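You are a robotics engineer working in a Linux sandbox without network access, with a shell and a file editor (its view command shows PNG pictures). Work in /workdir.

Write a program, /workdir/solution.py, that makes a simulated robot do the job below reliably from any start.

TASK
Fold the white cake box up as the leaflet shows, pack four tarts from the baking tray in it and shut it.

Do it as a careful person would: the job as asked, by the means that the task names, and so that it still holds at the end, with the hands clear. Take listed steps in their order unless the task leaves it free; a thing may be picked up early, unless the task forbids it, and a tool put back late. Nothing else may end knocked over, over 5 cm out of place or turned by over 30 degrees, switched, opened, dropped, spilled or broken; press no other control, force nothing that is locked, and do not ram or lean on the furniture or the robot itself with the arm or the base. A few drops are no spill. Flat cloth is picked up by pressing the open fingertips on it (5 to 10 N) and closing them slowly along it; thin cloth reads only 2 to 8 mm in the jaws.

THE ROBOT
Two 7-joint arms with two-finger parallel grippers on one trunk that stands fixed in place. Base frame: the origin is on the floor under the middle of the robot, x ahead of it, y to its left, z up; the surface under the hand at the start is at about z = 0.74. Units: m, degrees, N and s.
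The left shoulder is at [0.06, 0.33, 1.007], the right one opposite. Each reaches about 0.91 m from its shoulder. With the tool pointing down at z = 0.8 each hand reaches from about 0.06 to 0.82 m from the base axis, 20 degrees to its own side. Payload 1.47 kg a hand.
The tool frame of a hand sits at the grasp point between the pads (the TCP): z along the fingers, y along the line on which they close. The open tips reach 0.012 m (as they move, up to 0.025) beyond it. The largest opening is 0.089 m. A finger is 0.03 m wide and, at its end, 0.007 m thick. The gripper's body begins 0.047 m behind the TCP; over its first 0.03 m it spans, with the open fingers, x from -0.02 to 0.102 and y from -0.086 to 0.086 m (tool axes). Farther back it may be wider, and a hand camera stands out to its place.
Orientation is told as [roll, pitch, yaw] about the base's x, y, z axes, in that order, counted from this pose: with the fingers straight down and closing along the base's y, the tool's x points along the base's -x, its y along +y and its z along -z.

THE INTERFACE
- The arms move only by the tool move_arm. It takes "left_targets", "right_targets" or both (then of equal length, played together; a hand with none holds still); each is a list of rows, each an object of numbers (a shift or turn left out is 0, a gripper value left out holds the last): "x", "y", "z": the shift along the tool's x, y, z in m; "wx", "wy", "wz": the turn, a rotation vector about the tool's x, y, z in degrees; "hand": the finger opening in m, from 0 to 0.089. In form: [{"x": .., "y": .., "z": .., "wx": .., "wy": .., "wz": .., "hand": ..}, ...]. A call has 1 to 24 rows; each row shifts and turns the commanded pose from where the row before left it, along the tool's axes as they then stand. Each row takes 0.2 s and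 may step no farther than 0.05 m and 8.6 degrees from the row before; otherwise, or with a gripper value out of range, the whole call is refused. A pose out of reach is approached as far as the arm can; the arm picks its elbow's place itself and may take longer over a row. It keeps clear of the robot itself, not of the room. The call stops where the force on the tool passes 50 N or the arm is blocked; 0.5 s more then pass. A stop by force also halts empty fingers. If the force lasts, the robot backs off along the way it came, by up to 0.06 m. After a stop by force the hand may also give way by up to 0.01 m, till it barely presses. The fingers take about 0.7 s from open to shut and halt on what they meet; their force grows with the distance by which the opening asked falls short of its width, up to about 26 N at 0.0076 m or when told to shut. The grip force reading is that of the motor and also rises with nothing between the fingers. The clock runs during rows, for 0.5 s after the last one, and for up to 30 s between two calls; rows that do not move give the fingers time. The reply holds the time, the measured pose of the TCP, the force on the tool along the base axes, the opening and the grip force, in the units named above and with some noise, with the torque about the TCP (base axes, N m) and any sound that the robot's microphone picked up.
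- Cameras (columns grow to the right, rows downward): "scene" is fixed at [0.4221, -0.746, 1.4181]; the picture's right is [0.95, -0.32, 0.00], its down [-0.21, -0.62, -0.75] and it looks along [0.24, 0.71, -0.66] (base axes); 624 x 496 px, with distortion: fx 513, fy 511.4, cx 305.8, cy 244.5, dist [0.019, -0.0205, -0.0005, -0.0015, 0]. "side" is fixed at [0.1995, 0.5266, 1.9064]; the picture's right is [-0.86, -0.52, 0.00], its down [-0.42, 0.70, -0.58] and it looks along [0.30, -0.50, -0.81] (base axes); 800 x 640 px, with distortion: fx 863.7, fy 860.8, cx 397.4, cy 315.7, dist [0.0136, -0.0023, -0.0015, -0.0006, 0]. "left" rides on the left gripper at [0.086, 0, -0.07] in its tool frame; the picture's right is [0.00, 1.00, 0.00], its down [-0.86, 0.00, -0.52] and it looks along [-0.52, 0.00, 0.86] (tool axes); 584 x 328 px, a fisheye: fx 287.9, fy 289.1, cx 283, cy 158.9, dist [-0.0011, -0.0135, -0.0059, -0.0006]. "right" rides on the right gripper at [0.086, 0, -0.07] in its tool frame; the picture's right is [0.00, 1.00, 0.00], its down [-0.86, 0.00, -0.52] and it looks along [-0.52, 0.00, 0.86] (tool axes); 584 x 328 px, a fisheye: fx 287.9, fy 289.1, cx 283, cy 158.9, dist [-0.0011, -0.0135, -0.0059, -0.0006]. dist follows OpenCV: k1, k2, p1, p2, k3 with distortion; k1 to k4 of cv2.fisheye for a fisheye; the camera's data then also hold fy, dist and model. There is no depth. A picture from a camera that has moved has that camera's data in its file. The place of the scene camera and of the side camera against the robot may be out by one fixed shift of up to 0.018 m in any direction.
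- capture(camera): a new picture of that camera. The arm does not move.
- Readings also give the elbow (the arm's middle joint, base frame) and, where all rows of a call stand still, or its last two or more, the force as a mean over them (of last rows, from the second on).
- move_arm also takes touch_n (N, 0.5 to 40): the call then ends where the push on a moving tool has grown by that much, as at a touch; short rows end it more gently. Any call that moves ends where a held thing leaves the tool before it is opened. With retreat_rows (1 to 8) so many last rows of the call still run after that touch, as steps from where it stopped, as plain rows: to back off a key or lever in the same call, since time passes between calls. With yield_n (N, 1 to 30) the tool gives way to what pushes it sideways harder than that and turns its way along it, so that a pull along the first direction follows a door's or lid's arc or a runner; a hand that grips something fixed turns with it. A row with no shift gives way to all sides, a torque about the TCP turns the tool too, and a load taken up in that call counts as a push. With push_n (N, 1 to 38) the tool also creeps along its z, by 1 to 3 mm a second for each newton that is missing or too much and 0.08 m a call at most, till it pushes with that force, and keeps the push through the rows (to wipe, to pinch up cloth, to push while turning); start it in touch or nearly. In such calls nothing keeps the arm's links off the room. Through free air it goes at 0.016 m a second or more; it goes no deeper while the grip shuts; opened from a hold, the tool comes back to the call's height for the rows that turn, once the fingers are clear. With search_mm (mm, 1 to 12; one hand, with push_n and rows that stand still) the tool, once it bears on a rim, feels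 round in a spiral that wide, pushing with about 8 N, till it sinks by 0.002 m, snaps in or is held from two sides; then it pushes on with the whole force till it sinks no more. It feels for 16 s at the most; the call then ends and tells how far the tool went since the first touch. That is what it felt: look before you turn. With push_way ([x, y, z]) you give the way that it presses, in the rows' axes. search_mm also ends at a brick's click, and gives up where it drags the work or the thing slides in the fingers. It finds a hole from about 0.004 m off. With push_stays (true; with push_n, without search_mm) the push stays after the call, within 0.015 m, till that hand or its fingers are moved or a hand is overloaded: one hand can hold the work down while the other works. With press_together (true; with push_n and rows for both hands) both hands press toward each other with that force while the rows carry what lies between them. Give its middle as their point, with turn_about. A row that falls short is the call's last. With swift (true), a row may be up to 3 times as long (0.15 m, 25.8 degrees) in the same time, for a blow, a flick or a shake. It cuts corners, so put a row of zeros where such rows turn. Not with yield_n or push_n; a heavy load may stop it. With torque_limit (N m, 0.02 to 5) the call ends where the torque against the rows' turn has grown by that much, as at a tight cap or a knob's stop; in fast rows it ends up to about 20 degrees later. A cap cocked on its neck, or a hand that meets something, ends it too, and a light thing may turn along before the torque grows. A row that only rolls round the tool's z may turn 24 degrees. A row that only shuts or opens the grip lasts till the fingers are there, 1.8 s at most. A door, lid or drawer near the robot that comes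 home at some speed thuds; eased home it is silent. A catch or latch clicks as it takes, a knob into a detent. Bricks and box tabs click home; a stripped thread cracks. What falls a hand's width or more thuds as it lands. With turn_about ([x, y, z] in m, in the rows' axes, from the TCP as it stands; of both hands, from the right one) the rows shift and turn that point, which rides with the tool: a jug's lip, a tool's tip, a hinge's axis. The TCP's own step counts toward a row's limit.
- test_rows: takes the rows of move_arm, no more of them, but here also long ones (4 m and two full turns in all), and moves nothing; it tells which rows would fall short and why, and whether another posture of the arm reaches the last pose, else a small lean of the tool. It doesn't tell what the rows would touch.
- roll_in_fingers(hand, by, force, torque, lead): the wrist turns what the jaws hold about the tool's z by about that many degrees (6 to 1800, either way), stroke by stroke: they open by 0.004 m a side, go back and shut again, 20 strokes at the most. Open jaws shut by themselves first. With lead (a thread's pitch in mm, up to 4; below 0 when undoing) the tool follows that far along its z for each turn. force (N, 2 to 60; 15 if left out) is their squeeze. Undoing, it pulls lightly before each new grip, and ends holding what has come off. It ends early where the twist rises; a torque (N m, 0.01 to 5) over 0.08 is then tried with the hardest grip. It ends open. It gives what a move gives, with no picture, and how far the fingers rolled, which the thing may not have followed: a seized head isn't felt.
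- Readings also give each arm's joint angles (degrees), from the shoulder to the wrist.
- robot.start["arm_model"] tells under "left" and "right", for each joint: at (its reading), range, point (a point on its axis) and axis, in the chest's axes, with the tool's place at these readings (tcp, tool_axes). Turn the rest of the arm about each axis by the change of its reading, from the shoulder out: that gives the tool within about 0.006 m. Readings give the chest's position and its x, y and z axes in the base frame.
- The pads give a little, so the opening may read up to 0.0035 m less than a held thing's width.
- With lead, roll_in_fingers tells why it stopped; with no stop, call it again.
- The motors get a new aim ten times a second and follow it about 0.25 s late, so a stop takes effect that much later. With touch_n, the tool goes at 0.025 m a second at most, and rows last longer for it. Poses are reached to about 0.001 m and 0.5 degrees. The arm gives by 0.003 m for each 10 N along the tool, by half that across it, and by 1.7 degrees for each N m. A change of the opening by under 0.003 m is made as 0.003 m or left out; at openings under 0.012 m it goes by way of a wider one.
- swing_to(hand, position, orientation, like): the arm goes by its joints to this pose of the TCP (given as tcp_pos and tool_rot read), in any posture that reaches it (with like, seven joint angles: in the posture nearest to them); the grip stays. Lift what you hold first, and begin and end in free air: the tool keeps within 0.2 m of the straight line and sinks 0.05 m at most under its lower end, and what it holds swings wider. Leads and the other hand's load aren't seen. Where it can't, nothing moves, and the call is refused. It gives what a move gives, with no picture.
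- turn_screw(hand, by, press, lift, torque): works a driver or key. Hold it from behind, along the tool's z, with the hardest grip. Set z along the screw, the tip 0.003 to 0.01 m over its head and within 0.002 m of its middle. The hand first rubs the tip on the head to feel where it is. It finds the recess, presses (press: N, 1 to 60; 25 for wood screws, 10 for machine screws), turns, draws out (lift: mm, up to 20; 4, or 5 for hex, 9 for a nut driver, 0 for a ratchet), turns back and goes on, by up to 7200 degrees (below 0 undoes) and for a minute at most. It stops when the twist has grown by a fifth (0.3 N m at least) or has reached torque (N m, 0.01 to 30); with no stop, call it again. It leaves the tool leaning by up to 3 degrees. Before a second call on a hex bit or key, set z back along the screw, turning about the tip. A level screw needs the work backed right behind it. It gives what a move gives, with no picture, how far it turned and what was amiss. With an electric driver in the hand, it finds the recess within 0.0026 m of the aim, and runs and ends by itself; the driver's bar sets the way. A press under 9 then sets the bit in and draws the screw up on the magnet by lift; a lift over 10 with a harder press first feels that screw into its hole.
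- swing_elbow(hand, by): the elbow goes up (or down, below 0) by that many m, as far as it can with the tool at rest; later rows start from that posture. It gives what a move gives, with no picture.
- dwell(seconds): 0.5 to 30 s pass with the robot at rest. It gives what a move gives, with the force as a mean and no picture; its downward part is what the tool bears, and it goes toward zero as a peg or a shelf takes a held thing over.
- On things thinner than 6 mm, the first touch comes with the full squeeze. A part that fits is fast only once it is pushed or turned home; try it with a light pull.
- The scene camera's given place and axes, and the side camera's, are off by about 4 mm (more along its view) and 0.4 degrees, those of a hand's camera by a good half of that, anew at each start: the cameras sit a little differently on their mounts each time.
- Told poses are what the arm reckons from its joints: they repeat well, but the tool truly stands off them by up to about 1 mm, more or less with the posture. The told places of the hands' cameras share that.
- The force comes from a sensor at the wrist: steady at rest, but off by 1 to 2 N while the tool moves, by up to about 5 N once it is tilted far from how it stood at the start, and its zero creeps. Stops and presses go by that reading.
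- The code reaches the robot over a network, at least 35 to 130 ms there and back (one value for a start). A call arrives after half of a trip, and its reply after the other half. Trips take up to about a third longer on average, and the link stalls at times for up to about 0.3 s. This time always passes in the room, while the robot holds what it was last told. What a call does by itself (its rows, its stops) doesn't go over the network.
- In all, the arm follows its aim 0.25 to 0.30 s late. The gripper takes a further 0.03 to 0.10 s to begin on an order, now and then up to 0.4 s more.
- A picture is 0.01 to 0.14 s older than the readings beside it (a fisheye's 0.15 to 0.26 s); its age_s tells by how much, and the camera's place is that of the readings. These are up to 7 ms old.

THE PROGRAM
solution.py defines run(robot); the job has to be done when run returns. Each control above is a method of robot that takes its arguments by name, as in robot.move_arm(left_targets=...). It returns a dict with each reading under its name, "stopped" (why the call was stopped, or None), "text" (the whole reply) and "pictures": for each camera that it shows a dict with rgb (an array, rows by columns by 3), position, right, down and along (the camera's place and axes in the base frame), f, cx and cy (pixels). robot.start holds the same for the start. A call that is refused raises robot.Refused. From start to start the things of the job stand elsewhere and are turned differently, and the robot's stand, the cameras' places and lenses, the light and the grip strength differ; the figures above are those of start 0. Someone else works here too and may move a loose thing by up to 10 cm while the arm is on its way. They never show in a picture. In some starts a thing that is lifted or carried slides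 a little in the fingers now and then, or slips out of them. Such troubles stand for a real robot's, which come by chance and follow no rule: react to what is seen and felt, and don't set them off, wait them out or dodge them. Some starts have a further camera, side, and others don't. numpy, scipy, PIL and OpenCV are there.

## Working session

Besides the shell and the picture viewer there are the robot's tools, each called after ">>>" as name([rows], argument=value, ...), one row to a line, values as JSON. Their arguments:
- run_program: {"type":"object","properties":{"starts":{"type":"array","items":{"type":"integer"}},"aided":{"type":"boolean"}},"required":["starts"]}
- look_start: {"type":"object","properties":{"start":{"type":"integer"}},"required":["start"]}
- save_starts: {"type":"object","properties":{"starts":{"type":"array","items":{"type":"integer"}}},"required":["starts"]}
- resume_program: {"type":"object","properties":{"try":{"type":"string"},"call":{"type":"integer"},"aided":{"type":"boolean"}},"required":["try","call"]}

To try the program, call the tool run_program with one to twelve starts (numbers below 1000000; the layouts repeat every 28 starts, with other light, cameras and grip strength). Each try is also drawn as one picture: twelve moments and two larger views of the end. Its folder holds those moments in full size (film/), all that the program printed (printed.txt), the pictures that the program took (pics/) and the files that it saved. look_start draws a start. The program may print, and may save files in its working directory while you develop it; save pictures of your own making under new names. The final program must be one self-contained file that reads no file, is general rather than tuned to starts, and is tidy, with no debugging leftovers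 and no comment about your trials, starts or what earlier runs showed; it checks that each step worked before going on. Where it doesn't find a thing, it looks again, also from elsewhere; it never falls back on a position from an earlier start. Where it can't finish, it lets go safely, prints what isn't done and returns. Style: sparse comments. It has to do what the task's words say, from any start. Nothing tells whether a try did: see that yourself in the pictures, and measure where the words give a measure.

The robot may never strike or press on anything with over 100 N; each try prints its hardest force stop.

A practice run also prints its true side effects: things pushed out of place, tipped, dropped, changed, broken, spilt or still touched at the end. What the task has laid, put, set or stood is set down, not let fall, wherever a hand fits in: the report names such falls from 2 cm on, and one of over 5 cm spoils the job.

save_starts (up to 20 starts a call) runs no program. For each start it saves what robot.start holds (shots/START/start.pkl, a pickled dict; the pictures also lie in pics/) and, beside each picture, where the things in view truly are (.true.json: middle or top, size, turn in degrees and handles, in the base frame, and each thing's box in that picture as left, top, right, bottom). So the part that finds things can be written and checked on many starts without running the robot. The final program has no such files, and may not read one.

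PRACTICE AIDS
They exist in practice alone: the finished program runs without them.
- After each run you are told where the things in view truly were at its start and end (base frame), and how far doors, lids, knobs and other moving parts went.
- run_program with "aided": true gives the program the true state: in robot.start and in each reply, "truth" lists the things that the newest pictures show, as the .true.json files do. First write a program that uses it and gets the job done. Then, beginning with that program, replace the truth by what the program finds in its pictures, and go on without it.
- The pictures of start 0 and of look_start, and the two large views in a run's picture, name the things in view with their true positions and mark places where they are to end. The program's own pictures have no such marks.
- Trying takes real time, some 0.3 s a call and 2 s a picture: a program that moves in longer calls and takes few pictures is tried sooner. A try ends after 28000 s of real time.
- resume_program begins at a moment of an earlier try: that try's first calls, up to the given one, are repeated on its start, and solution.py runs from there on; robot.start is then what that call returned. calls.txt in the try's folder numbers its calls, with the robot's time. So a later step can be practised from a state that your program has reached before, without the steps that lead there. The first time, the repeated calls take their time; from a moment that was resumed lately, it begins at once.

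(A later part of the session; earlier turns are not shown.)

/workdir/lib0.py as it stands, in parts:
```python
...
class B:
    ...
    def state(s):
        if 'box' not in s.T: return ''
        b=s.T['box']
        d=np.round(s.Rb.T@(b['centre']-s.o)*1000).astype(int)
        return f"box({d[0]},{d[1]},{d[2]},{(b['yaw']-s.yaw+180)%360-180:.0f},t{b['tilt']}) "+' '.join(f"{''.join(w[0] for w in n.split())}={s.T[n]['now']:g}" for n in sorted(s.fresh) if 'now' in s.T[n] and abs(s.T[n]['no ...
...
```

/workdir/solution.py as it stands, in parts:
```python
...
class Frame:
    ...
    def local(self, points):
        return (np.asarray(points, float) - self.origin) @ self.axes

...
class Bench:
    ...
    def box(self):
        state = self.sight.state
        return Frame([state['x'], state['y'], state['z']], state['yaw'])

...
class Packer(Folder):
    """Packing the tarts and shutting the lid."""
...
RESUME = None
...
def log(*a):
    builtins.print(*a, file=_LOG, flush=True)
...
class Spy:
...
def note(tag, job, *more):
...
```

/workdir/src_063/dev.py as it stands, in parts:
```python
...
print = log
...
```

View /workdir/v/m.png

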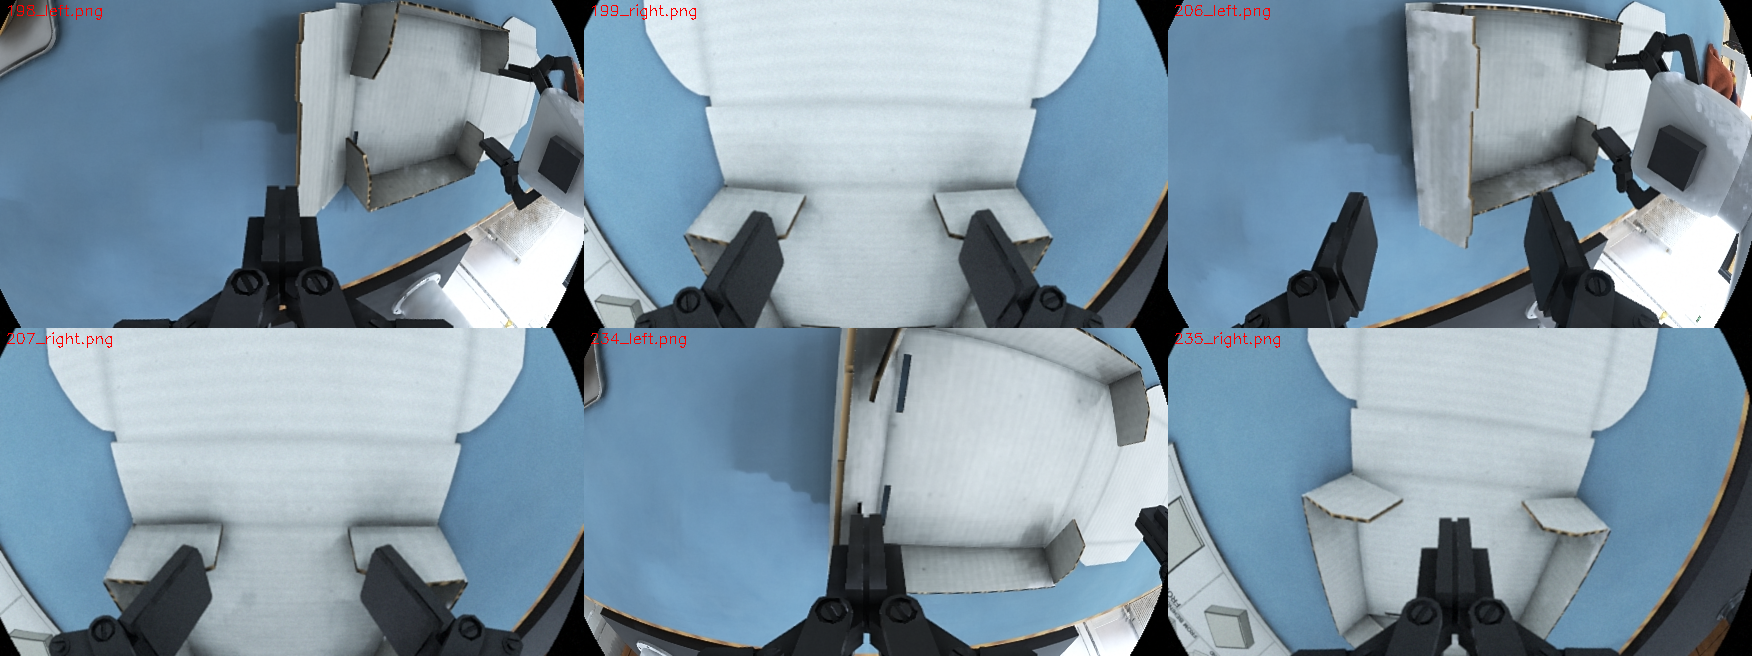

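>>> run_program(starts=[4030,4032,4031], aided=true)

```text
start 4030: the program ran to its end; ended at 323 s after 209 calls; force stops 0; side effects: none; picture: runs/064_start4030/film.png
truly, at the start (base frame, m): white cake box middle [0.613, -0.1, 0.734], turned -173.0 degrees; tart middle [0.596, 0.184, 0.749], turned -4.0 degrees; white cake box inside top [0.614, -0.102, 0.735], turned -173.0 degrees; tart middle [0.586, 0.273, 0.749], turned -84.0 degrees; tart middle [0.685, 0.194, 0.749], turned 36.0 degrees; tart middle [0.675, 0.283, 0.749], turned -44.0 degrees; white cake box right side middle [0.511, -0.112, 0.734], turned to 0.0 degrees (shut 90.0, open 0.0); yellow napkin middle [0.587, 0.513, 0.748], its own corners [[0.472, 0.559, 0.737], [0.508, 0.471, 0.733], [0.644, 0.417, 0.735], [0.619, 0.571, 0.737]], 33% lying open; white cake box right front ear middle [0.498, -0.002, 0.734], turned to -0.0 degrees (shut 90.0, open 0.0); baking tray middle [0.635, 0.234, 0.736], turned -84.0 degrees; white cake box right back ear middle [0.523, -0.218, 0.734], turned to 0.0 degrees (shut 90.0, open 0.0); white cake box front wall middle [0.601, 0.008, 0.734], turned to -0.0 degrees (shut 90.0, open 0.0); white cake box wall top middle [0.598, 0.032, 0.734], turned to -0.0 degrees (shut 90.0, open 0.0); white cake box inner wall middle [0.595, 0.057, 0.734], turned to 0.0 degrees (shut 90.0, open 0.0); white cake box back wall middle [0.626, -0.207, 0.734], turned to -0.0 degrees (shut 90.0, open 0.0); white cake box right lid wing middle [0.545, -0.323, 0.734], turned to 0.0 degrees (shut 90.0, open 0.0)
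truly, at the end (base frame, m): white cake box middle [0.479, -0.167, 0.734], turned -178.0 degrees; tart middle [0.596, 0.184, 0.749], turned -4.0 degrees; white cake box inside top [0.48, -0.169, 0.735], turned -178.0 degrees; tart middle [0.586, 0.273, 0.749], turned -84.0 degrees; tart middle [0.685, 0.194, 0.749], turned 36.0 degrees; tart middle [0.675, 0.283, 0.749], turned -44.0 degrees; white cake box wall top middle [0.477, -0.084, 0.777], turned to 86.4 degrees (shut 90.0, open 0.0); white cake box inner wall middle [0.477, -0.088, 0.756], turned to 92.6 degrees (shut 90.0, open 0.0); white cake box front wall middle [0.477, -0.081, 0.755], turned to 89.3 degrees (shut 90.0, open 0.0); white cake box left front ear middle [0.532, -0.083, 0.756], turned to 89.5 degrees (shut 90.0, open 0.0); white cake box right front ear middle [0.422, -0.086, 0.756], turned to 89.5 degrees (shut 90.0, open 0.0); white cake box left back ear middle [0.539, -0.25, 0.756], turned to 87.2 degrees (shut 90.0, open 0.0); white cake box right back ear middle [0.424, -0.253, 0.756], turned to 88.4 degrees (shut 90.0, open 0.0); white cake box back wall middle [0.483, -0.276, 0.734], turned to -0.1 degrees (shut 90.0, open 0.0); white cake box left side middle [0.561, -0.165, 0.756], turned to 89.0 degrees (shut 90.0, open 0.0); white cake box right side middle [0.398, -0.17, 0.756], turned to 89.0 degrees (shut 90.0, open 0.0)
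truly, parts that move: white cake box right side turns from 90 (shut) to 0 (open) degrees: 0 at the start, 0 to 136.6 on the way, 89 at the end; white cake box right front ear turns from 90 (shut) to 0 (open) degrees: -0 at the start, -4.6 to 144.2 on the way, 89.5 at the end; white cake box right back ear turns from 90 (shut) to 0 (open) degrees: 0 at the start, -4.5 to 170.9 on the way, 88.4 at the end; white cake box front wall turns from 90 (shut) to 0 (open) degrees: -0 at the start, -0 to 90.6 on the way, 89.3 at the end; white cake box wall top turns from 90 (shut) to 0 (open) degrees: -0 at the start, -0 to 89 on the way, 86.4 at the end; white cake box inner wall turns from 90 (shut) to 0 (open) degrees: 0 at the start, 0 to 109.1 on the way, 92.6 at the end; white cake box back wall turns from 90 (shut) to 0 (open) degrees: -0 at the start, -2 to 0.1 on the way, -0.1 at the end; white cake box right lid wing turns from 90 (shut) to 0 (open) degrees: 0 at the start, 0 to 0 on the way, 0 at the end

start 4032: the program ran to its end; ended at 359 s after 233 calls; force stops 0; side effects: none; picture: runs/064_start4032/film.png
truly, at the start (base frame, m): white cake box middle [0.651, -0.235, 0.745], turned 91.0 degrees; tart middle [0.603, 0.118, 0.76], turned 143.0 degrees; white cake box inside top [0.649, -0.235, 0.746], turned 91.0 degrees; tart middle [0.691, 0.137, 0.76], turned 103.0 degrees; tart middle [0.584, 0.206, 0.76], turned -137.0 degrees; tart middle [0.671, 0.225, 0.76], turned -177.0 degrees; white cake box lid middle [0.44, -0.24, 0.745], turned to 0.0 degrees (shut 90.0, open 0.0); white cake box right lid wing middle [0.435, -0.146, 0.745], turned to 0.0 degrees (shut 90.0, open 0.0); white cake box lid flap middle [0.341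, -0.242, 0.745], turned to 0.0 degrees (shut 90.0, open 0.0); white cake box left lid wing middle [0.439, -0.333, 0.745], turned to 0.0 degrees (shut 90.0, open 0.0); white cake box back wall middle [0.543, -0.237, 0.745], turned to -0.0 degrees (shut 90.0, open 0.0); white cake box right back ear middle [0.541, -0.135, 0.745], turned to 0.0 degrees (shut 90.0, open 0.0); white cake box left back ear middle [0.546, -0.34, 0.745], turned to 0.0 degrees (shut 90.0, open 0.0); baking tray middle [0.637, 0.171, 0.747], turned 103.0 degrees; white cake box right side middle [0.648, -0.132, 0.745], turned to 0.0 degrees (shut 90.0, open 0.0); white cake box left side middle [0.653, -0.338, 0.745], turned to 0.0 degrees (shut 90.0, open 0.0)
truly, at the end (base frame, m): white cake box middle [0.48, -0.172, 0.745], turned 179.0 degrees; tart middle [0.603, 0.118, 0.76], turned 143.0 degrees; white cake box inside top [0.48, -0.174, 0.747], turned 179.0 degrees; tart middle [0.691, 0.137, 0.76], turned 103.0 degrees; tart middle [0.584, 0.206, 0.76], turned -137.0 degrees; tart middle [0.671, 0.225, 0.76], turned -177.0 degrees; white cake box wall top middle [0.482, -0.088, 0.788], turned to 86.9 degrees (shut 90.0, open 0.0); white cake box inner wall middle [0.481, -0.092, 0.767], turned to 92.1 degrees (shut 90.0, open 0.0); white cake box front wall middle [0.482, -0.085, 0.767], turned to 89.3 degrees (shut 90.0, open 0.0); white cake box left front ear middle [0.536, -0.09, 0.767], turned to 89.5 degrees (shut 90.0, open 0.0); white cake box right front ear middle [0.427, -0.087, 0.767], turned to 89.5 degrees (shut 90.0, open 0.0); white cake box left back ear middle [0.536, -0.257, 0.767], turned to 87.7 degrees (shut 90.0, open 0.0); white cake box right back ear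 middle [0.421, -0.254, 0.767], turned to 88.5 degrees (shut 90.0, open 0.0); white cake box back wall middle [0.478, -0.28, 0.745], turned to -0.1 degrees (shut 90.0, open 0.0); white cake box left side middle [0.562, -0.173, 0.767], turned to 89.0 degrees (shut 90.0, open 0.0); white cake box right side middle [0.398, -0.17, 0.767], turned to 89.0 degrees (shut 90.0, open 0.0)
truly, parts that move: white cake box lid turns from 90 (shut) to 0 (open) degrees: 0 at the start, 0 to 0.1 on the way, 0.1 at the end; white cake box right lid wing turns from 90 (shut) to 0 (open) degrees: 0 at the start, 0 to 0 on the way, 0 at the end; white cake box lid flap turns from 90 (shut) to 0 (open) degrees: 0 at the start, 0 to 0 on the way, 0 at the end; white cake box left lid wing turns from 90 (shut) to 0 (open) degrees: 0 at the start, 0 to 0 on the way, 0 at the end; white cake box back wall turns from 90 (shut) to 0 (open) degrees: -0 at the start, -2.1 to 0.3 on the way, -0.1 at the end; white cake box right back ear turns from 90 (shut) to 0 (open) degrees: 0 at the start, -6.5 to 171.6 on the way, 88.5 at the end; white cake box left back ear turns from 90 (shut) to 0 (open) degrees: 0 at the start, -0.3 to 170 on the way, 87.7 at the end; white cake box right side turns from 90 (shut) to 0 (open) degrees: 0 at the start, 0 to 137.6 on the way, 89 at the end

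start 4031: the program ran to its end; ended at 343 s after 223 calls; force stops 0; side effects: none; picture: runs/064_start4031/film.png
truly, at the start (base frame, m): white cake box middle [0.674, -0.151, 0.737], turned 143.0 degrees; tart middle [0.734, 0.278, 0.752], turned -171.0 degrees; white cake box inside top [0.673, -0.152, 0.738], turned 143.0 degrees; tart middle [0.648, 0.249, 0.752], turned -131.0 degrees; tart middle [0.763, 0.193, 0.752], turned 109.0 degrees; tart middle [0.678, 0.163, 0.752], turned 149.0 degrees; white cake box right back ear middle [0.527, -0.175, 0.737], turned to 0.0 degrees (shut 90.0, open 0.0); white cake box right lid wing middle [0.47, -0.265, 0.737], turned to 0.0 degrees (shut 90.0, open 0.0); white cake box right side middle [0.592, -0.089, 0.737], turned to 0.0 degrees (shut 90.0, open 0.0); white cake box back wall middle [0.609, -0.237, 0.737], turned to -0.0 degrees (shut 90.0, open 0.0); white cake box lid middle [0.546, -0.319, 0.737], turned to 0.0 degrees (shut 90.0, open 0.0); white cake box lid flap middle [0.487, -0.398, 0.737], turned to 0.0 degrees (shut 90.0, open 0.0); white cake box right front ear middle [0.658, -0.001, 0.737], turned to -0.0 degrees (shut 90.0, open 0.0); white cake box left lid wing middle [0.619, -0.378, 0.737], turned to 0.0 degrees (shut 90.0, open 0.0); white cake box left back ear middle [0.691, -0.299, 0.737], turned to 0.0 degrees (shut 90.0, open 0.0); white cake box front wall middle [0.739, -0.065, 0.737], turned to -0.0 degrees (shut 90.0, open 0.0)
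truly, at the end (base frame, m): white cake box middle [0.479, -0.172, 0.737], turned -180.0 degrees; tart middle [0.734, 0.278, 0.752], turned -171.0 degrees; white cake box inside top [0.479, -0.174, 0.738], turned -180.0 degrees; tart middle [0.648, 0.249, 0.752], turned -131.0 degrees; tart middle [0.763, 0.193, 0.752], turned 109.0 degrees; tart middle [0.678, 0.163, 0.752], turned 149.0 degrees; white cake box wall top middle [0.479, -0.088, 0.78], turned to 89.1 degrees (shut 90.0, open 0.0); white cake box inner wall middle [0.479, -0.092, 0.759], turned to 90.0 degrees (shut 90.0, open 0.0); white cake box front wall middle [0.479, -0.085, 0.758], turned to 89.3 degrees (shut 90.0, open 0.0); white cake box left front ear middle [0.534, -0.088, 0.759], turned to 89.5 degrees (shut 90.0, open 0.0); white cake box left back ear middle [0.537, -0.256, 0.759], turned to 87.6 degrees (shut 90.0, open 0.0); white cake box right front ear middle [0.424, -0.089, 0.759], turned to 89.5 degrees (shut 90.0, open 0.0); white cake box right back ear middle [0.422, -0.256, 0.759], turned to 88.1 degrees (shut 90.0, open 0.0); white cake box back wall middle [0.48, -0.28, 0.737], turned to -0.1 degrees (shut 90.0, open 0.0); white cake box left side middle [0.561, -0.172, 0.758], turned to 89.1 degrees (shut 90.0, open 0.0); white cake box right side middle [0.398, -0.172, 0.758], turned to 89.1 degrees (shut 90.0, open 0.0)
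truly, parts that move: white cake box right back ear turns from 90 (shut) to 0 (open) degrees: 0 at the start, -4.3 to 171 on the way, 88.1 at the end; white cake box right lid wing turns from 90 (shut) to 0 (open) degrees: 0 at the start, 0 to 0 on the way, 0 at the end; white cake box right side turns from 90 (shut) to 0 (open) degrees: 0 at the start, 0 to 136.8 on the way, 89.1 at the end; white cake box back wall turns from 90 (shut) to 0 (open) degrees: -0 at the start, -2.1 to 0.3 on the way, -0.1 at the end; white cake box lid turns from 90 (shut) to 0 (open) degrees: 0 at the start, 0 to 0.1 on the way, 0.1 at the end; white cake box lid flap turns from 90 (shut) to 0 (open) degrees: 0 at the start, 0 to 0 on the way, 0 at the end; white cake box right front ear turns from 90 (shut) to 0 (open) degrees: -0 at the start, -4.3 to 145.9 on the way, 89.5 at the end; white cake box left lid wing turns from 90 (shut) to 0 (open) degrees: 0 at the start, 0 to 0 on the way, 0 at the end
```

```bash
cd /workdir && for s in 4030 4032; do echo "### $s"; sed -n '/roll the front/,$p' runs/064_start$s/log.txt; done
```

```text
### 4030
== 160 251s roll the front wall over and lock it
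163   fit q0.85 (483,-171,181) err(1.4,-0.4,-0.3,0.1) rfe~75 ls~66/67
166 pin L(1,-187,105)F(1,-0,0) R(-1,88,39)F(0,-0,5)w90.4 box(0,-1,0) fw=35 ls=82 rfe=77 rs=84 wt=1 
168   fit q0.84 (484,-170,181) err(1.3,-0.2,-0.3,0.0) fw~37/35 rs~87/84 ls~82/82
171 roll L(-2,-51,25)F(-1,2,7) R(0,89,30)F(0,-0,8)w91.2 box(0,1,0) fw=90 iw=63 ls=92 rfe=90 rs=92 wt=72 
173 off L(-0,-127,120)F(1,-1,1)w66.4 box(0,1,0) fw=50 iw=30 wt=37 
175   fit q0.75 (484,-171,181) err(-0.2,-0.0,-0.3,-0.2) fw~49/50 wt~43/37 iw~28/30 rs~96/92 ls~90/92 lfe~75/90
177 pinch L(-36,-78,57)F(1,-3,0)w66.4 box(-0,-0,-0) fw=66 
178 pinch L(-35,-65,58)F(2,-4,2)w66.9 box(-0,-0,-0) fw=86 
179 pinch L(-35,-75,49)F(1,-2,1)w37.6 box(-0,2,-0) lbe=91 rbe=91 wt=41 
180 pinch L(-35,-72,43)F(1,-1,2)w37.6 box(-0,2,-0) fw=84 iw=41 wt=55 
181 pinch L(-34,-70,34)F(1,-0,3)w37.6 box(-0,2,-0) fw=88 iw=50 wt=68 
182 pinch L(-36,-71,21)F(-1,1,3)w33.6 box(-0,2,-0) iw=62 wt=75 
184 freed R(-0,87,79)F(0,-0,0)w88.8 box(-0,2,-0) lbe=87 ls=88 rbe=88 rs=88 wt=78 
   ! 185 stopped in row 4 (left hand): the held thing left the tool
186 pinch L(-36,-77,11)F(1,-1,5)w24.8 box(-0,1,-0) fw=90 iw=70 lfe=91 rfe=91 wt=89 
187 pinch box(1,-0,-0) iw=82 wt=80 
188 pinch L(-35,-80,12)F(0,-0,-0)w15.2 box(1,-0,-0) iw=97 lfe=90 rfe=90 wt=74 
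189 pinch L(-35,-82,14)F(0,-0,-0)w14.4 box(-0,-1,-0) iw=98 
190 pinch box(1,-2,-0,2) iw=105 wt=70 
191 shut box(1,1,-0) iw=109 
194 bear R(66,-85,49)F(1,-0,15) box(-0,1,-0) 
   ! 195 heard: click, click
195 opened R(66,-84,48)F(3,3,19) box(-0,1,-0) iw=98 wt=81 
201   fit q0.90 (485,-172,181) err(0.9,-0.2,-0.3,-0.3) fw~89/89 wt~86/82 iw~93/97 rs~88/89 rfe~89/90 lfe~89/90
204 press L(-0,-82,46)F(2,-2,30) R(2,109,78)F(0,-0,0) box(1,-0,-0) iw=93 wt=86 
209   fit q0.91 (480,-167,182) err(0.8,-0.4,-0.3,0.3)
209 locked L(-5,-77,110)F(0,0,-0) R(-3,115,109)F(-0,-0,-0) box(1,-0,0)  2
== 209 323s fold up the back wall
### 4032
== 184 285s roll the front wall over and lock it
187   fit q0.97 (484,-175,179) err(-0.2,-0.4,-0.1,0.5) rfe~75/75
190 pin L(-0,-187,105)F(0,0,-0) R(-2,87,39)F(-1,0,5)w90.0 box(-1,-0,0) fw=37 lfe=76 ls=82 rs=86 wt=1 
192   fit q0.95 (484,-175,179) err(-0.9,-0.1,-0.1,0.5) fw~38/37 rs~87/86 ls~83/82
195 roll L(-1,-51,24)F(-1,2,5) R(-1,87,29)F(-0,1,8)w91.5 box(-1,-0,0) fw=90 iw=63 lbe=90 lfe=90 ls=92 rs=92 wt=72 
197 off L(-0,-127,119)F(0,0,-0)w66.0 box(-1,-0,0) fw=50 iw=30 wt=37 
199   fit q0.93 (484,-175,179) err(-1.1,-0.1,-0.1,0.4) fw~50/50 wt~40/37 iw~26/30 rs~93/92 rfe~75/89 ls~92/92
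201 pinch L(-35,-78,56)F(-0,-1,-0)w66.0 box(-1,-0,0) fw=66 
202 pinch L(-36,-64,59)F(0,-3,1)w66.4 box(-1,-0,0) fw=88 
203 pinch L(-35,-74,50)F(-0,-1,1)w38.1 box(-1,3,-1) fw=83 lbe=94 rbe=94 wt=40 
204 pinch L(-35,-71,43)F(-0,-1,1)w38.5 box(-1,3,-1) fw=86 iw=40 wt=54 
205 pinch L(-35,-69,34)F(0,0,2)w38.5 box(-1,3,-1) fw=90 iw=49 wt=67 
206 pinch L(-35,-71,22)F(0,1,4)w31.2 box(-1,3,-1) iw=63 wt=75 
   ! 207 stopped in row 3 (right hand): the held thing left the tool
208 freed R(-2,87,78)F(-1,0,-0)w88.9 box(-1,3,-1) fw=87 lbe=88 ls=88 rbe=89 rs=88 wt=78 
   ! 209 stopped in row 4 (left hand): the held thing left the tool
210 pinch L(-36,-76,11)F(0,-1,4)w25.3 box(-1,2,-1) fw=90 iw=70 lfe=91 rfe=91 wt=89 
211 pinch L(-35,-79,11)F(-0,0,1)w22.9 box(-0,-0,0) iw=78 wt=83 
212 pinch box(-0,-0,-1) iw=87 lfe=90 rfe=90 wt=79 
213 pinch L(-35,-82,15)F(0,-0,-1)w15.2 box(-0,-1,-1) iw=96 wt=74 
214 pinch box(-0,-1,0) iw=104 wt=70 
215 shut box(-0,1,-1) iw=109 
218 bear R(65,-84,49)F(-1,-0,16) box(-0,1,-1) 
   ! 219 heard: click, click
219 opened box(-0,1,-1) iw=98 wt=81 
225   fit q0.96 (484,-176,178) err(0.1,0.0,-0.1,-0.3) fw~89/89 wt~86/81 iw~93/98 rs~90/89 rfe~89/90 lfe~89/90
228 press L(-1,-82,45)F(2,-3,30) R(0,109,78)F(-1,1,-0) box(0,0,-0) iw=92 wt=87 
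233   fit q0.97 (479,-172,179) err(-0.8,-0.3,-0.1,0.2)
233 locked L(-6,-78,111)F(-0,0,-0) R(-4,113,110)F(-1,0,-0) box(-1,-0,0)  2
== 233 359s fold up the back wall
```

```bash
cd /workdir && python3 - <<'E'
import re
def load(p):
    L=[l.split() for l in open(p)]
    L=[l for l in L if l and l[0].isdigit()]
    return [(int(l[0]),float(l[1]),l[3]) for l in L]
for s,(a,b) in ((4030,(160,204)),(4032,(186,232))):
    A=load(f'runs/063_start{s}/calls.txt'); B=load(f'runs/064_start{s}/calls.txt')
    for i in range(a,b):
        x=A[i]; y=B[i] if i<len(B) else (0,0,'')
        print(x[0],x[2][:4],'%.1f'%(x[1]-A[i-1][1]),'|',y[2][:4],'%.1f'%(y[1]-B[i-1][1]) if i<len(B) else '', end='   ')
        if i%4==3: print()
    print()
E
ls runs/063_start4030/film
```

```text
161 move 2.4 | move 2.4   162 capt 0.0 | capt 0.1   163 capt 0.1 | capt 0.1   164 move 1.7 | move 1.8   
165 move 3.0 | move 3.0   166 move 1.6 | move 1.6   167 capt 0.1 | capt 0.0   168 capt 0.0 | capt 0.1   
169 move 1.9 | move 1.7   170 move 5.4 | move 5.4   171 move 3.2 | move 3.2   172 move 2.2 | move 2.2   
173 move 2.2 | move 2.2   174 capt 0.1 | capt 0.0   175 capt 0.0 | capt 0.1   176 move 2.1 | move 2.1   
177 move 2.0 | move 2.0   178 move 1.4 | move 1.4   179 move 1.4 | move 1.5   180 move 2.1 | move 1.4   
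181 move 1.4 | move 1.4   182 move 1.4 | move 1.5   183 move 1.2 | move 1.2   184 move 1.0 | move 1.0   
185 move 1.9 | move 1.7   186 move 1.5 | move 0.8   187 move 1.6 | move 1.5   188 move 1.5 | move 1.0   
189 move 1.6 | move 1.0   190 move 1.6 | move 1.0   191 move 3.7 | move 1.8   192 move 1.0 | move 2.8   
193 move 1.6 | move 2.1   194 move 2.8 | move 1.6   195 move 1.4 | move 2.0   196 move 3.1 | move 1.4   
197 move 1.0 | move 3.0   198 move 1.4 | move 1.0   199 capt 0.0 | move 1.4   200 capt 0.1 | capt 0.1   
201 move 2.9 | capt 0.0   202 move 1.8 | move 1.8   203 move 1.1 | move 1.5   204 move 1.2 | move 3.4   

187 capt 0.1 | capt 0.1   188 move 1.8 | move 1.8   
189 move 3.0 | move 3.0   190 move 1.6 | move 1.6   191 capt 0.1 | capt 0.1   192 capt 0.1 | capt 0.1   
193 move 1.8 | move 1.8   194 move 5.5 | move 5.4   195 move 3.2 | move 3.2   196 move 2.2 | move 2.2   
197 move 2.2 | move 2.3   198 capt 0.2 | capt 0.1   199 capt 0.1 | capt 0.1   200 move 2.1 | move 2.1   
201 move 2.0 | move 2.0   202 move 1.4 | move 1.4   203 move 1.4 | move 1.4   204 move 1.6 | move 2.0   
205 move 1.4 | move 1.4   206 move 1.4 | move 1.4   207 move 1.2 | move 1.0   208 move 1.1 | move 0.8   
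209 move 1.4 | move 1.8   210 move 1.0 | move 0.8   211 move 1.1 | move 1.0   212 move 1.0 | move 1.0   
213 move 1.0 | move 1.0   214 move 1.6 | move 1.5   215 move 2.0 | move 1.6   216 move 2.2 | move 3.4   
217 move 1.0 | move 2.1   218 move 1.6 | move 1.7   219 move 1.6 | move 2.0   220 move 2.9 | move 1.4   
221 move 1.2 | move 3.1   222 move 1.6 | move 1.0   223 move 2.4 | move 1.4   224 move 1.5 | capt 0.1   
225 move 1.0 | capt 0.1   226 move 3.0 | move 1.8   227 move 1.0 | move 1.8   228 move 1.4 | move 3.4   
229 capt 0.1 | move 1.2   230 capt 0.1 | move 1.2   231 move 3.2 | move 1.2   232 move 5.4 | capt 0.1   

00_0s.png
01_29s.png
02_56s.png
03_75s.png
04_98s.png
05_126s.png
06_159s.png
07_199s.png
08_249s.png
09_293s.png
10_372s.png
11_462s.png
```

```bash
cd /workdir && cat > probe.py <<'E'

def run(robot):
    global SPY
    SPY = Spy(robot)
    log(robot.start['text'])
    job = Packer(SPY)
    job.sight.state, job.sight.slack = RESUME[2], RESUME[3]
    for c in ('left', 'right', 'scene', 'side'):
        try: SPY.capture(camera=c)
        except Exception: pass
    b = SPY.T['box']
    job.sight.state.update(x=1000 * b['centre'][0], y=1000 * b['centre'][1], yaw=b['yaw'])
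    log(b)
    note('probe', job)
    for n, t in SPY.T.items():
        if 'now' in t: log(n, t['now'], job.box.local(1000 * np.array(t['centre'])).round(1))
E
./mk from=064_start4030:"roll the front" && cat probe.py >> solution.py
```

```text
064_start4030 160
```

>>> resume_program(try="063_start4030", call=190, aided=true)

```text
start 4030: the program ran to its end; ended at 300 s after 5 calls; force stops 0; side effects: tart box front is still touched; tart box roll is still touched; tart box left front ear is still touched; tart box inner is still touched; picture: runs/065_start4030/film.png
truly, at the start (base frame, m): white cake box middle [0.613, -0.1, 0.734], turned -173.0 degrees; tart middle [0.596, 0.184, 0.749], turned -4.0 degrees; white cake box inside top [0.614, -0.102, 0.735], turned -173.0 degrees; tart middle [0.586, 0.273, 0.749], turned -84.0 degrees; tart middle [0.685, 0.194, 0.749], turned 36.0 degrees; tart middle [0.675, 0.283, 0.749], turned -44.0 degrees; white cake box right side middle [0.511, -0.112, 0.734], turned to 0.0 degrees (shut 90.0, open 0.0); yellow napkin middle [0.587, 0.513, 0.748], its own corners [[0.472, 0.559, 0.737], [0.508, 0.471, 0.733], [0.644, 0.417, 0.735], [0.619, 0.571, 0.737]], 33% lying open; white cake box right front ear middle [0.498, -0.002, 0.734], turned to -0.0 degrees (shut 90.0, open 0.0); baking tray middle [0.635, 0.234, 0.736], turned -84.0 degrees; white cake box right back ear middle [0.523, -0.218, 0.734], turned to 0.0 degrees (shut 90.0, open 0.0); white cake box front wall middle [0.601, 0.008, 0.734], turned to -0.0 degrees (shut 90.0, open 0.0); white cake box wall top middle [0.598, 0.032, 0.734], turned to -0.0 degrees (shut 90.0, open 0.0); white cake box inner wall middle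 [0.595, 0.057, 0.734], turned to 0.0 degrees (shut 90.0, open 0.0); white cake box back wall middle [0.626, -0.207, 0.734], turned to -0.0 degrees (shut 90.0, open 0.0); white cake box right lid wing middle [0.545, -0.323, 0.734], turned to 0.0 degrees (shut 90.0, open 0.0)
truly, at the end (base frame, m): white cake box middle [0.489, -0.193, 0.734], turned -178.0 degrees; tart middle [0.596, 0.184, 0.749], turned -4.0 degrees; white cake box inside top [0.49, -0.195, 0.735], turned -178.0 degrees; tart middle [0.586, 0.273, 0.749], turned -84.0 degrees; tart middle [0.685, 0.194, 0.749], turned 36.0 degrees; tart middle [0.675, 0.283, 0.749], turned -44.0 degrees; white cake box wall top middle [0.486, -0.091, 0.777], turned to 24.3 degrees (shut 90.0, open 0.0); white cake box inner wall middle [0.487, -0.098, 0.801], turned to 13.2 degrees (shut 90.0, open 0.0); white cake box front wall middle [0.487, -0.099, 0.754], turned to 68.9 degrees (shut 90.0, open 0.0); white cake box left front ear middle [0.558, -0.102, 0.766], turned to 76.7 degrees (shut 90.0, open 0.0); white cake box right back ear middle [0.426, -0.279, 0.762], turned to 88.3 degrees (shut 90.0, open 0.0); white cake box right front ear middle [0.423, -0.108, 0.763], turned to 80.7 degrees (shut 90.0, open 0.0); white cake box back wall middle [0.493, -0.301, 0.734], turned to -0.0 degrees (shut 90.0, open 0.0); white cake box left back ear middle [0.565, -0.275, 0.765], turned to 86.9 degrees (shut 90.0, open 0.0); white cake box left side middle [0.583, -0.19, 0.752], turned to 57.3 degrees (shut 90.0, open 0.0); white cake box right side middle [0.4, -0.196, 0.754], turned to 69.4 degrees (shut 90.0, open 0.0)
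truly, parts that move: white cake box right side turns from 90 (shut) to 0 (open) degrees: 0 at the start, 0 to 137.1 on the way, 69.4 at the end; white cake box right front ear turns from 90 (shut) to 0 (open) degrees: -0 at the start, -5 to 145.8 on the way, 80.7 at the end; white cake box right back ear turns from 90 (shut) to 0 (open) degrees: 0 at the start, -5 to 170.7 on the way, 88.3 at the end; white cake box front wall turns from 90 (shut) to 0 (open) degrees: -0 at the start, -0 to 90.6 on the way, 68.9 at the end; white cake box wall top turns from 90 (shut) to 0 (open) degrees: -0 at the start, -0 to 98.2 on the way, 24.3 at the end; white cake box inner wall turns from 90 (shut) to 0 (open) degrees: 0 at the start, 0 to 97.6 on the way, 13.2 at the end; white cake box back wall turns from 90 (shut) to 0 (open) degrees: -0 at the start, -2.1 to 2.6 on the way, -0 at the end; white cake box right lid wing turns from 90 (shut) to 0 (open) degrees: 0 at the start, 0 to 0 on the way, 0 at the end
```

```bash
cd /workdir && cat runs/065_start4030/log.txt; ls runs/065_start4030/pics | tail; ./M @065 0
```

```text
time: 299.1
left_tcp_pos: [0.5179, -0.0942, 0.7792]
left_tool_rot: [1.2, 0.7, -178.9]
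left_ft_force: [-1.8, -2.5, 11.3]
left_mean force: [-1.67, -1.7, 11.64]
left_torque: [-0.29, -0.19, -0.01]
left_grip_width: 0.0109
left_grip_force: 27.8
left_joint angles: [50.3, 42.0, -9.5, 89.5, 9.1, 47.9, 38.3]
left_elbow: [0.2171, 0.155, 1.1899]
right_tcp_pos: [0.4867, -0.2604, 0.8223]
right_tool_rot: [-0.2, 0.0, 91.5]
right_ft_force: [0.0, 0.3, -0.2]
right_mean force: [-0.03, 0.28, -0.23]
right_torque: [-0.04, 0.01, 0.0]
right_grip_width: 0.0888
right_grip_force: 0.2
right_joint angles: [51.3, 8.7, -41.8, 135.7, 9.3, 38.0, 90.9]
right_elbow: [0.1389, -0.287, 1.291]
left joints allow a turn about the tool's z of: [240.0, -160.0]
chest position: [-0.0003, 0.0, 1.0069]
chest axes: [[1.0, 0.0, 0.0002], [0.0, 1.0, 0.0], [-0.0002, 0.0, 1.0]]
{'name': 'white cake box', 'centre': [0.489, -0.193, 0.734], 'size': [0.163, 0.173, 0.003], 'yaw': -178.0, 'tilt': 0, 'foot_top_z': [0.732, 0.735]}
5 probe L(-33,-97,22)F(2,3,11)w10.9 R(5,67,77)F(-0,-0,-0)w88.8 box(0,0,0) fw=69 iw=13 lbe=87 lfe=77 ls=57 rbe=88 rfe=81 rs=69 wt=24 
wall top 24.3 [  -0.6 -102.    44.1]
inner wall 13.2 [ -1.3 -95.   68.1]
front wall 68.9 [ -1.3 -94.   21.1]
left front ear 76.7 [-72.1 -88.5  33.1]
right back ear 88.3 [66.  83.7 29.1]
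right front ear 80.7 [ 63.  -87.3  30.1]
back wall -0.0 [ -0.2 108.1   1.1]
left back ear 86.9 [-73.1  84.6  32.1]
left side 57.3 [-94.    0.3  19.1]
right side 69.4 [89.1 -0.1 21.1]
227_left.json
227_left.png
228_right.json
228_right.png
229_scene.json
229_scene.png
230_side.json
230_side.pngTraceback (most recent call last):
  File "/workdir/./M", line 16, in <module>
    cv2.imwrite('/workdir/v/m.png',np.vstack(rows))
                                   ~~~~~~~~~^^^^^^
    return _nx.concatenate(arrs, 0, dtype=dtype, casting=casting)
           ~~~~~~~~~~~~~~~^^^^^^^^^^^^^^^^^^^^^^^^^^^^^^^^^^^^^^^
ValueError: need at least one array to concatenate
```

View /workdir/v/m.png

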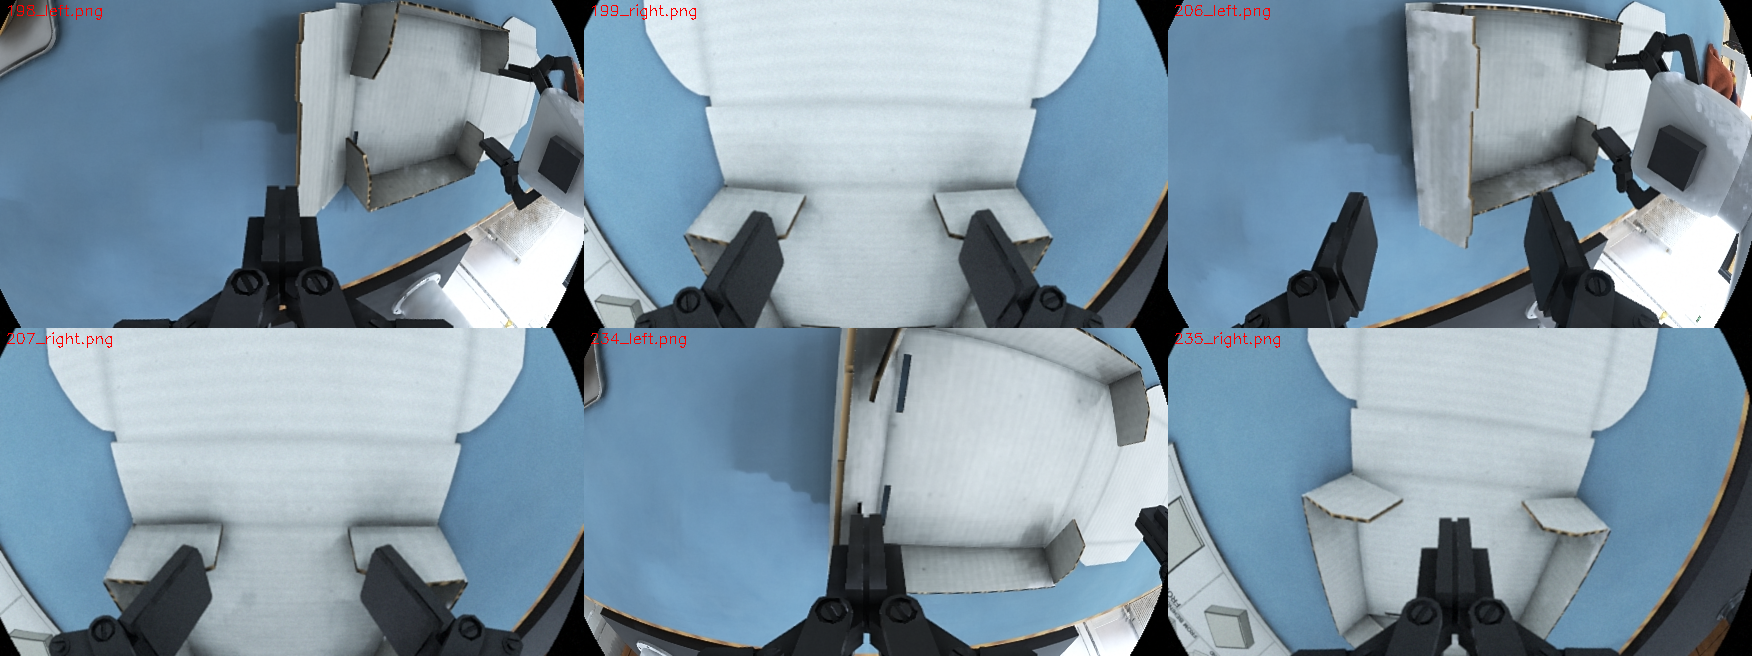

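```bash
cd /workdir && ./M @065 227 228 229 230; ls runs/065_start4030/film; cat runs/065_start4030/calls.txt | tail -8
```

```text
00_0s.png
01_23s.png
02_49s.png
03_69s.png
04_86s.png
05_104s.png
06_133s.png
07_159s.png
08_188s.png
09_222s.png
10_278s.png
11_300s.png
188 295.9 s move_arm
189 297.5 s move_arm
190 299.1 s move_arm
191 300.1 s dwell
192 300.2 s capture
193 300.2 s capture
194 300.3 s capture
195 300.4 s capture
```

View /workdir/v/m.png

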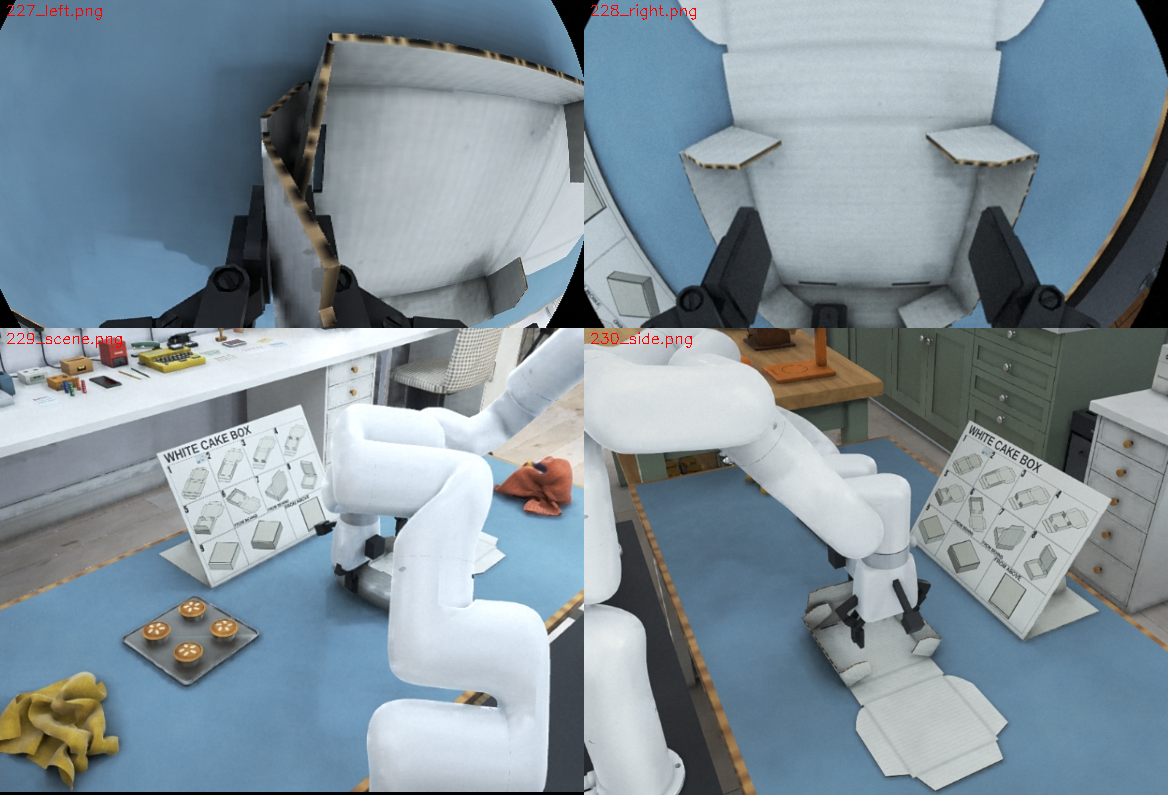

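>>> resume_program(try="063_start4030", call=187, aided=true)

```text
start 4030: the program ran to its end; ended at 296 s after 5 calls; force stops 0; side effects: tart box front is still touched; tart box roll is still touched; tart box left front ear is still touched; tart box inner is still touched; picture: runs/066_start4030/film.png
truly, at the start (base frame, m): white cake box middle [0.613, -0.1, 0.734], turned -173.0 degrees; tart middle [0.596, 0.184, 0.749], turned -4.0 degrees; white cake box inside top [0.614, -0.102, 0.735], turned -173.0 degrees; tart middle [0.586, 0.273, 0.749], turned -84.0 degrees; tart middle [0.685, 0.194, 0.749], turned 36.0 degrees; tart middle [0.675, 0.283, 0.749], turned -44.0 degrees; white cake box right side middle [0.511, -0.112, 0.734], turned to 0.0 degrees (shut 90.0, open 0.0); yellow napkin middle [0.587, 0.513, 0.748], its own corners [[0.472, 0.559, 0.737], [0.508, 0.471, 0.733], [0.644, 0.417, 0.735], [0.619, 0.571, 0.737]], 33% lying open; white cake box right front ear middle [0.498, -0.002, 0.734], turned to -0.0 degrees (shut 90.0, open 0.0); baking tray middle [0.635, 0.234, 0.736], turned -84.0 degrees; white cake box right back ear middle [0.523, -0.218, 0.734], turned to 0.0 degrees (shut 90.0, open 0.0); white cake box front wall middle [0.601, 0.008, 0.734], turned to -0.0 degrees (shut 90.0, open 0.0); white cake box wall top middle [0.598, 0.032, 0.734], turned to -0.0 degrees (shut 90.0, open 0.0); white cake box inner wall middle [0.595, 0.057, 0.734], turned to 0.0 degrees (shut 90.0, open 0.0); white cake box back wall middle [0.626, -0.207, 0.734], turned to -0.0 degrees (shut 90.0, open 0.0); white cake box right lid wing middle [0.545, -0.323, 0.734], turned to 0.0 degrees (shut 90.0, open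 0.0)
truly, at the end (base frame, m): white cake box middle [0.488, -0.2, 0.734], turned -179.0 degrees; tart middle [0.596, 0.184, 0.749], turned -4.0 degrees; white cake box inside top [0.488, -0.201, 0.735], turned -179.0 degrees; tart middle [0.586, 0.273, 0.749], turned -84.0 degrees; tart middle [0.685, 0.194, 0.749], turned 36.0 degrees; tart middle [0.675, 0.283, 0.749], turned -44.0 degrees; white cake box wall top middle [0.486, -0.086, 0.771], turned to 38.2 degrees (shut 90.0, open 0.0); white cake box inner wall middle [0.486, -0.096, 0.793], turned to 27.0 degrees (shut 90.0, open 0.0); white cake box front wall middle [0.486, -0.099, 0.751], turned to 51.5 degrees (shut 90.0, open 0.0); white cake box left front ear middle [0.554, -0.105, 0.764], turned to 69.0 degrees (shut 90.0, open 0.0); white cake box right back ear middle [0.425, -0.285, 0.762], turned to 88.3 degrees (shut 90.0, open 0.0); white cake box left back ear middle [0.558, -0.283, 0.764], turned to 87.0 degrees (shut 90.0, open 0.0); white cake box right front ear middle [0.423, -0.11, 0.763], turned to 74.5 degrees (shut 90.0, open 0.0); white cake box back wall middle [0.49, -0.308, 0.734], turned to -0.0 degrees (shut 90.0, open 0.0); white cake box left side middle [0.579, -0.198, 0.753], turned to 64.9 degrees (shut 90.0, open 0.0); white cake box right side middle [0.4, -0.201, 0.754], turned to 71.3 degrees (shut 90.0, open 0.0)
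truly, parts that move: white cake box right side turns from 90 (shut) to 0 (open) degrees: 0 at the start, 0 to 137.1 on the way, 71.3 at the end; white cake box right front ear turns from 90 (shut) to 0 (open) degrees: -0 at the start, -5 to 145.8 on the way, 74.5 at the end; white cake box right back ear turns from 90 (shut) to 0 (open) degrees: 0 at the start, -5 to 170.7 on the way, 88.3 at the end; white cake box front wall turns from 90 (shut) to 0 (open) degrees: -0 at the start, -0 to 90.6 on the way, 51.5 at the end; white cake box wall top turns from 90 (shut) to 0 (open) degrees: -0 at the start, -0 to 98.2 on the way, 38.2 at the end; white cake box inner wall turns from 90 (shut) to 0 (open) degrees: 0 at the start, 0 to 97.6 on the way, 27 at the end; white cake box back wall turns from 90 (shut) to 0 (open) degrees: -0 at the start, -2.1 to 2.6 on the way, -0 at the end; white cake box right lid wing turns from 90 (shut) to 0 (open) degrees: 0 at the start, 0 to 0 on the way, 0 at the end
```

>>> resume_program(try="063_start4032", call=213, aided=true)

```text
start 4032: the program ran to its end; ended at 334 s after 5 calls; force stops 0; side effects: tart box front is still touched; tart box roll is still touched; tart box inner is still touched; picture: runs/067_start4032/film.png
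truly, at the start (base frame, m): white cake box middle [0.651, -0.235, 0.745], turned 91.0 degrees; tart middle [0.603, 0.118, 0.76], turned 143.0 degrees; white cake box inside top [0.649, -0.235, 0.746], turned 91.0 degrees; tart middle [0.691, 0.137, 0.76], turned 103.0 degrees; tart middle [0.584, 0.206, 0.76], turned -137.0 degrees; tart middle [0.671, 0.225, 0.76], turned -177.0 degrees; white cake box lid middle [0.44, -0.24, 0.745], turned to 0.0 degrees (shut 90.0, open 0.0); white cake box right lid wing middle [0.435, -0.146, 0.745], turned to 0.0 degrees (shut 90.0, open 0.0); white cake box lid flap middle [0.341, -0.242, 0.745], turned to 0.0 degrees (shut 90.0, open 0.0); white cake box left lid wing middle [0.439, -0.333, 0.745], turned to 0.0 degrees (shut 90.0, open 0.0); white cake box back wall middle [0.543, -0.237, 0.745], turned to -0.0 degrees (shut 90.0, open 0.0); white cake box right back ear middle [0.541, -0.135, 0.745], turned to 0.0 degrees (shut 90.0, open 0.0); white cake box left back ear middle [0.546, -0.34, 0.745], turned to 0.0 degrees (shut 90.0, open 0.0); baking tray middle [0.637, 0.171, 0.747], turned 103.0 degrees; white cake box right side middle [0.648, -0.132, 0.745], turned to 0.0 degrees (shut 90.0, open 0.0); white cake box left side middle [0.653, -0.338, 0.745], turned to 0.0 degrees (shut 90.0, open 0.0)
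truly, at the end (base frame, m): white cake box middle [0.487, -0.186, 0.763], turned 178.0 degrees; tart middle [0.603, 0.118, 0.76], turned 143.0 degrees; white cake box inside top [0.487, -0.187, 0.765], turned 178.0 degrees; tart middle [0.691, 0.137, 0.76], turned 103.0 degrees; tart middle [0.584, 0.206, 0.76], turned -137.0 degrees; tart middle [0.671, 0.225, 0.76], turned -177.0 degrees; white cake box left front ear middle [0.543, -0.101, 0.766], turned to 88.5 degrees (shut 90.0, open 0.0); white cake box inner wall middle [0.49, -0.09, 0.786], turned to 87.5 degrees (shut 90.0, open 0.0); white cake box wall top middle [0.49, -0.07, 0.778], turned to 36.6 degrees (shut 90.0, open 0.0); white cake box front wall middle [0.49, -0.086, 0.76], turned to 56.5 degrees (shut 90.0, open 0.0); white cake box back wall middle [0.483, -0.292, 0.786], turned to -1.7 degrees (shut 90.0, open 0.0); white cake box left back ear middle [0.541, -0.266, 0.802], turned to 86.9 degrees (shut 90.0, open 0.0); white cake box right back ear middle [0.428, -0.262, 0.801], turned to 87.9 degrees (shut 90.0, open 0.0); white cake box right front ear middle [0.436, -0.098, 0.766], turned to 88.5 degrees (shut 90.0, open 0.0); white cake box left side middle [0.568, -0.184, 0.785], turned to 91.5 degrees (shut 90.0, open 0.0); white cake box right side middle [0.406, -0.179, 0.785], turned to 91.5 degrees (shut 90.0, open 0.0)
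truly, parts that move: white cake box lid turns from 90 (shut) to 0 (open) degrees: 0 at the start, 0 to 0 on the way, -0 at the end; white cake box right lid wing turns from 90 (shut) to 0 (open) degrees: 0 at the start, 0 to 0 on the way, 0 at the end; white cake box lid flap turns from 90 (shut) to 0 (open) degrees: 0 at the start, 0 to 0 on the way, 0 at the end; white cake box left lid wing turns from 90 (shut) to 0 (open) degrees: 0 at the start, 0 to 0 on the way, 0 at the end; white cake box back wall turns from 90 (shut) to 0 (open) degrees: -0 at the start, -2 to 2.7 on the way, -1.7 at the end; white cake box right back ear turns from 90 (shut) to 0 (open) degrees: 0 at the start, -5.1 to 169.3 on the way, 87.9 at the end; white cake box left back ear turns from 90 (shut) to 0 (open) degrees: 0 at the start, -0.2 to 170 on the way, 86.9 at the end; white cake box right side turns from 90 (shut) to 0 (open) degrees: 0 at the start, 0 to 137 on the way, 91.5 at the end
```

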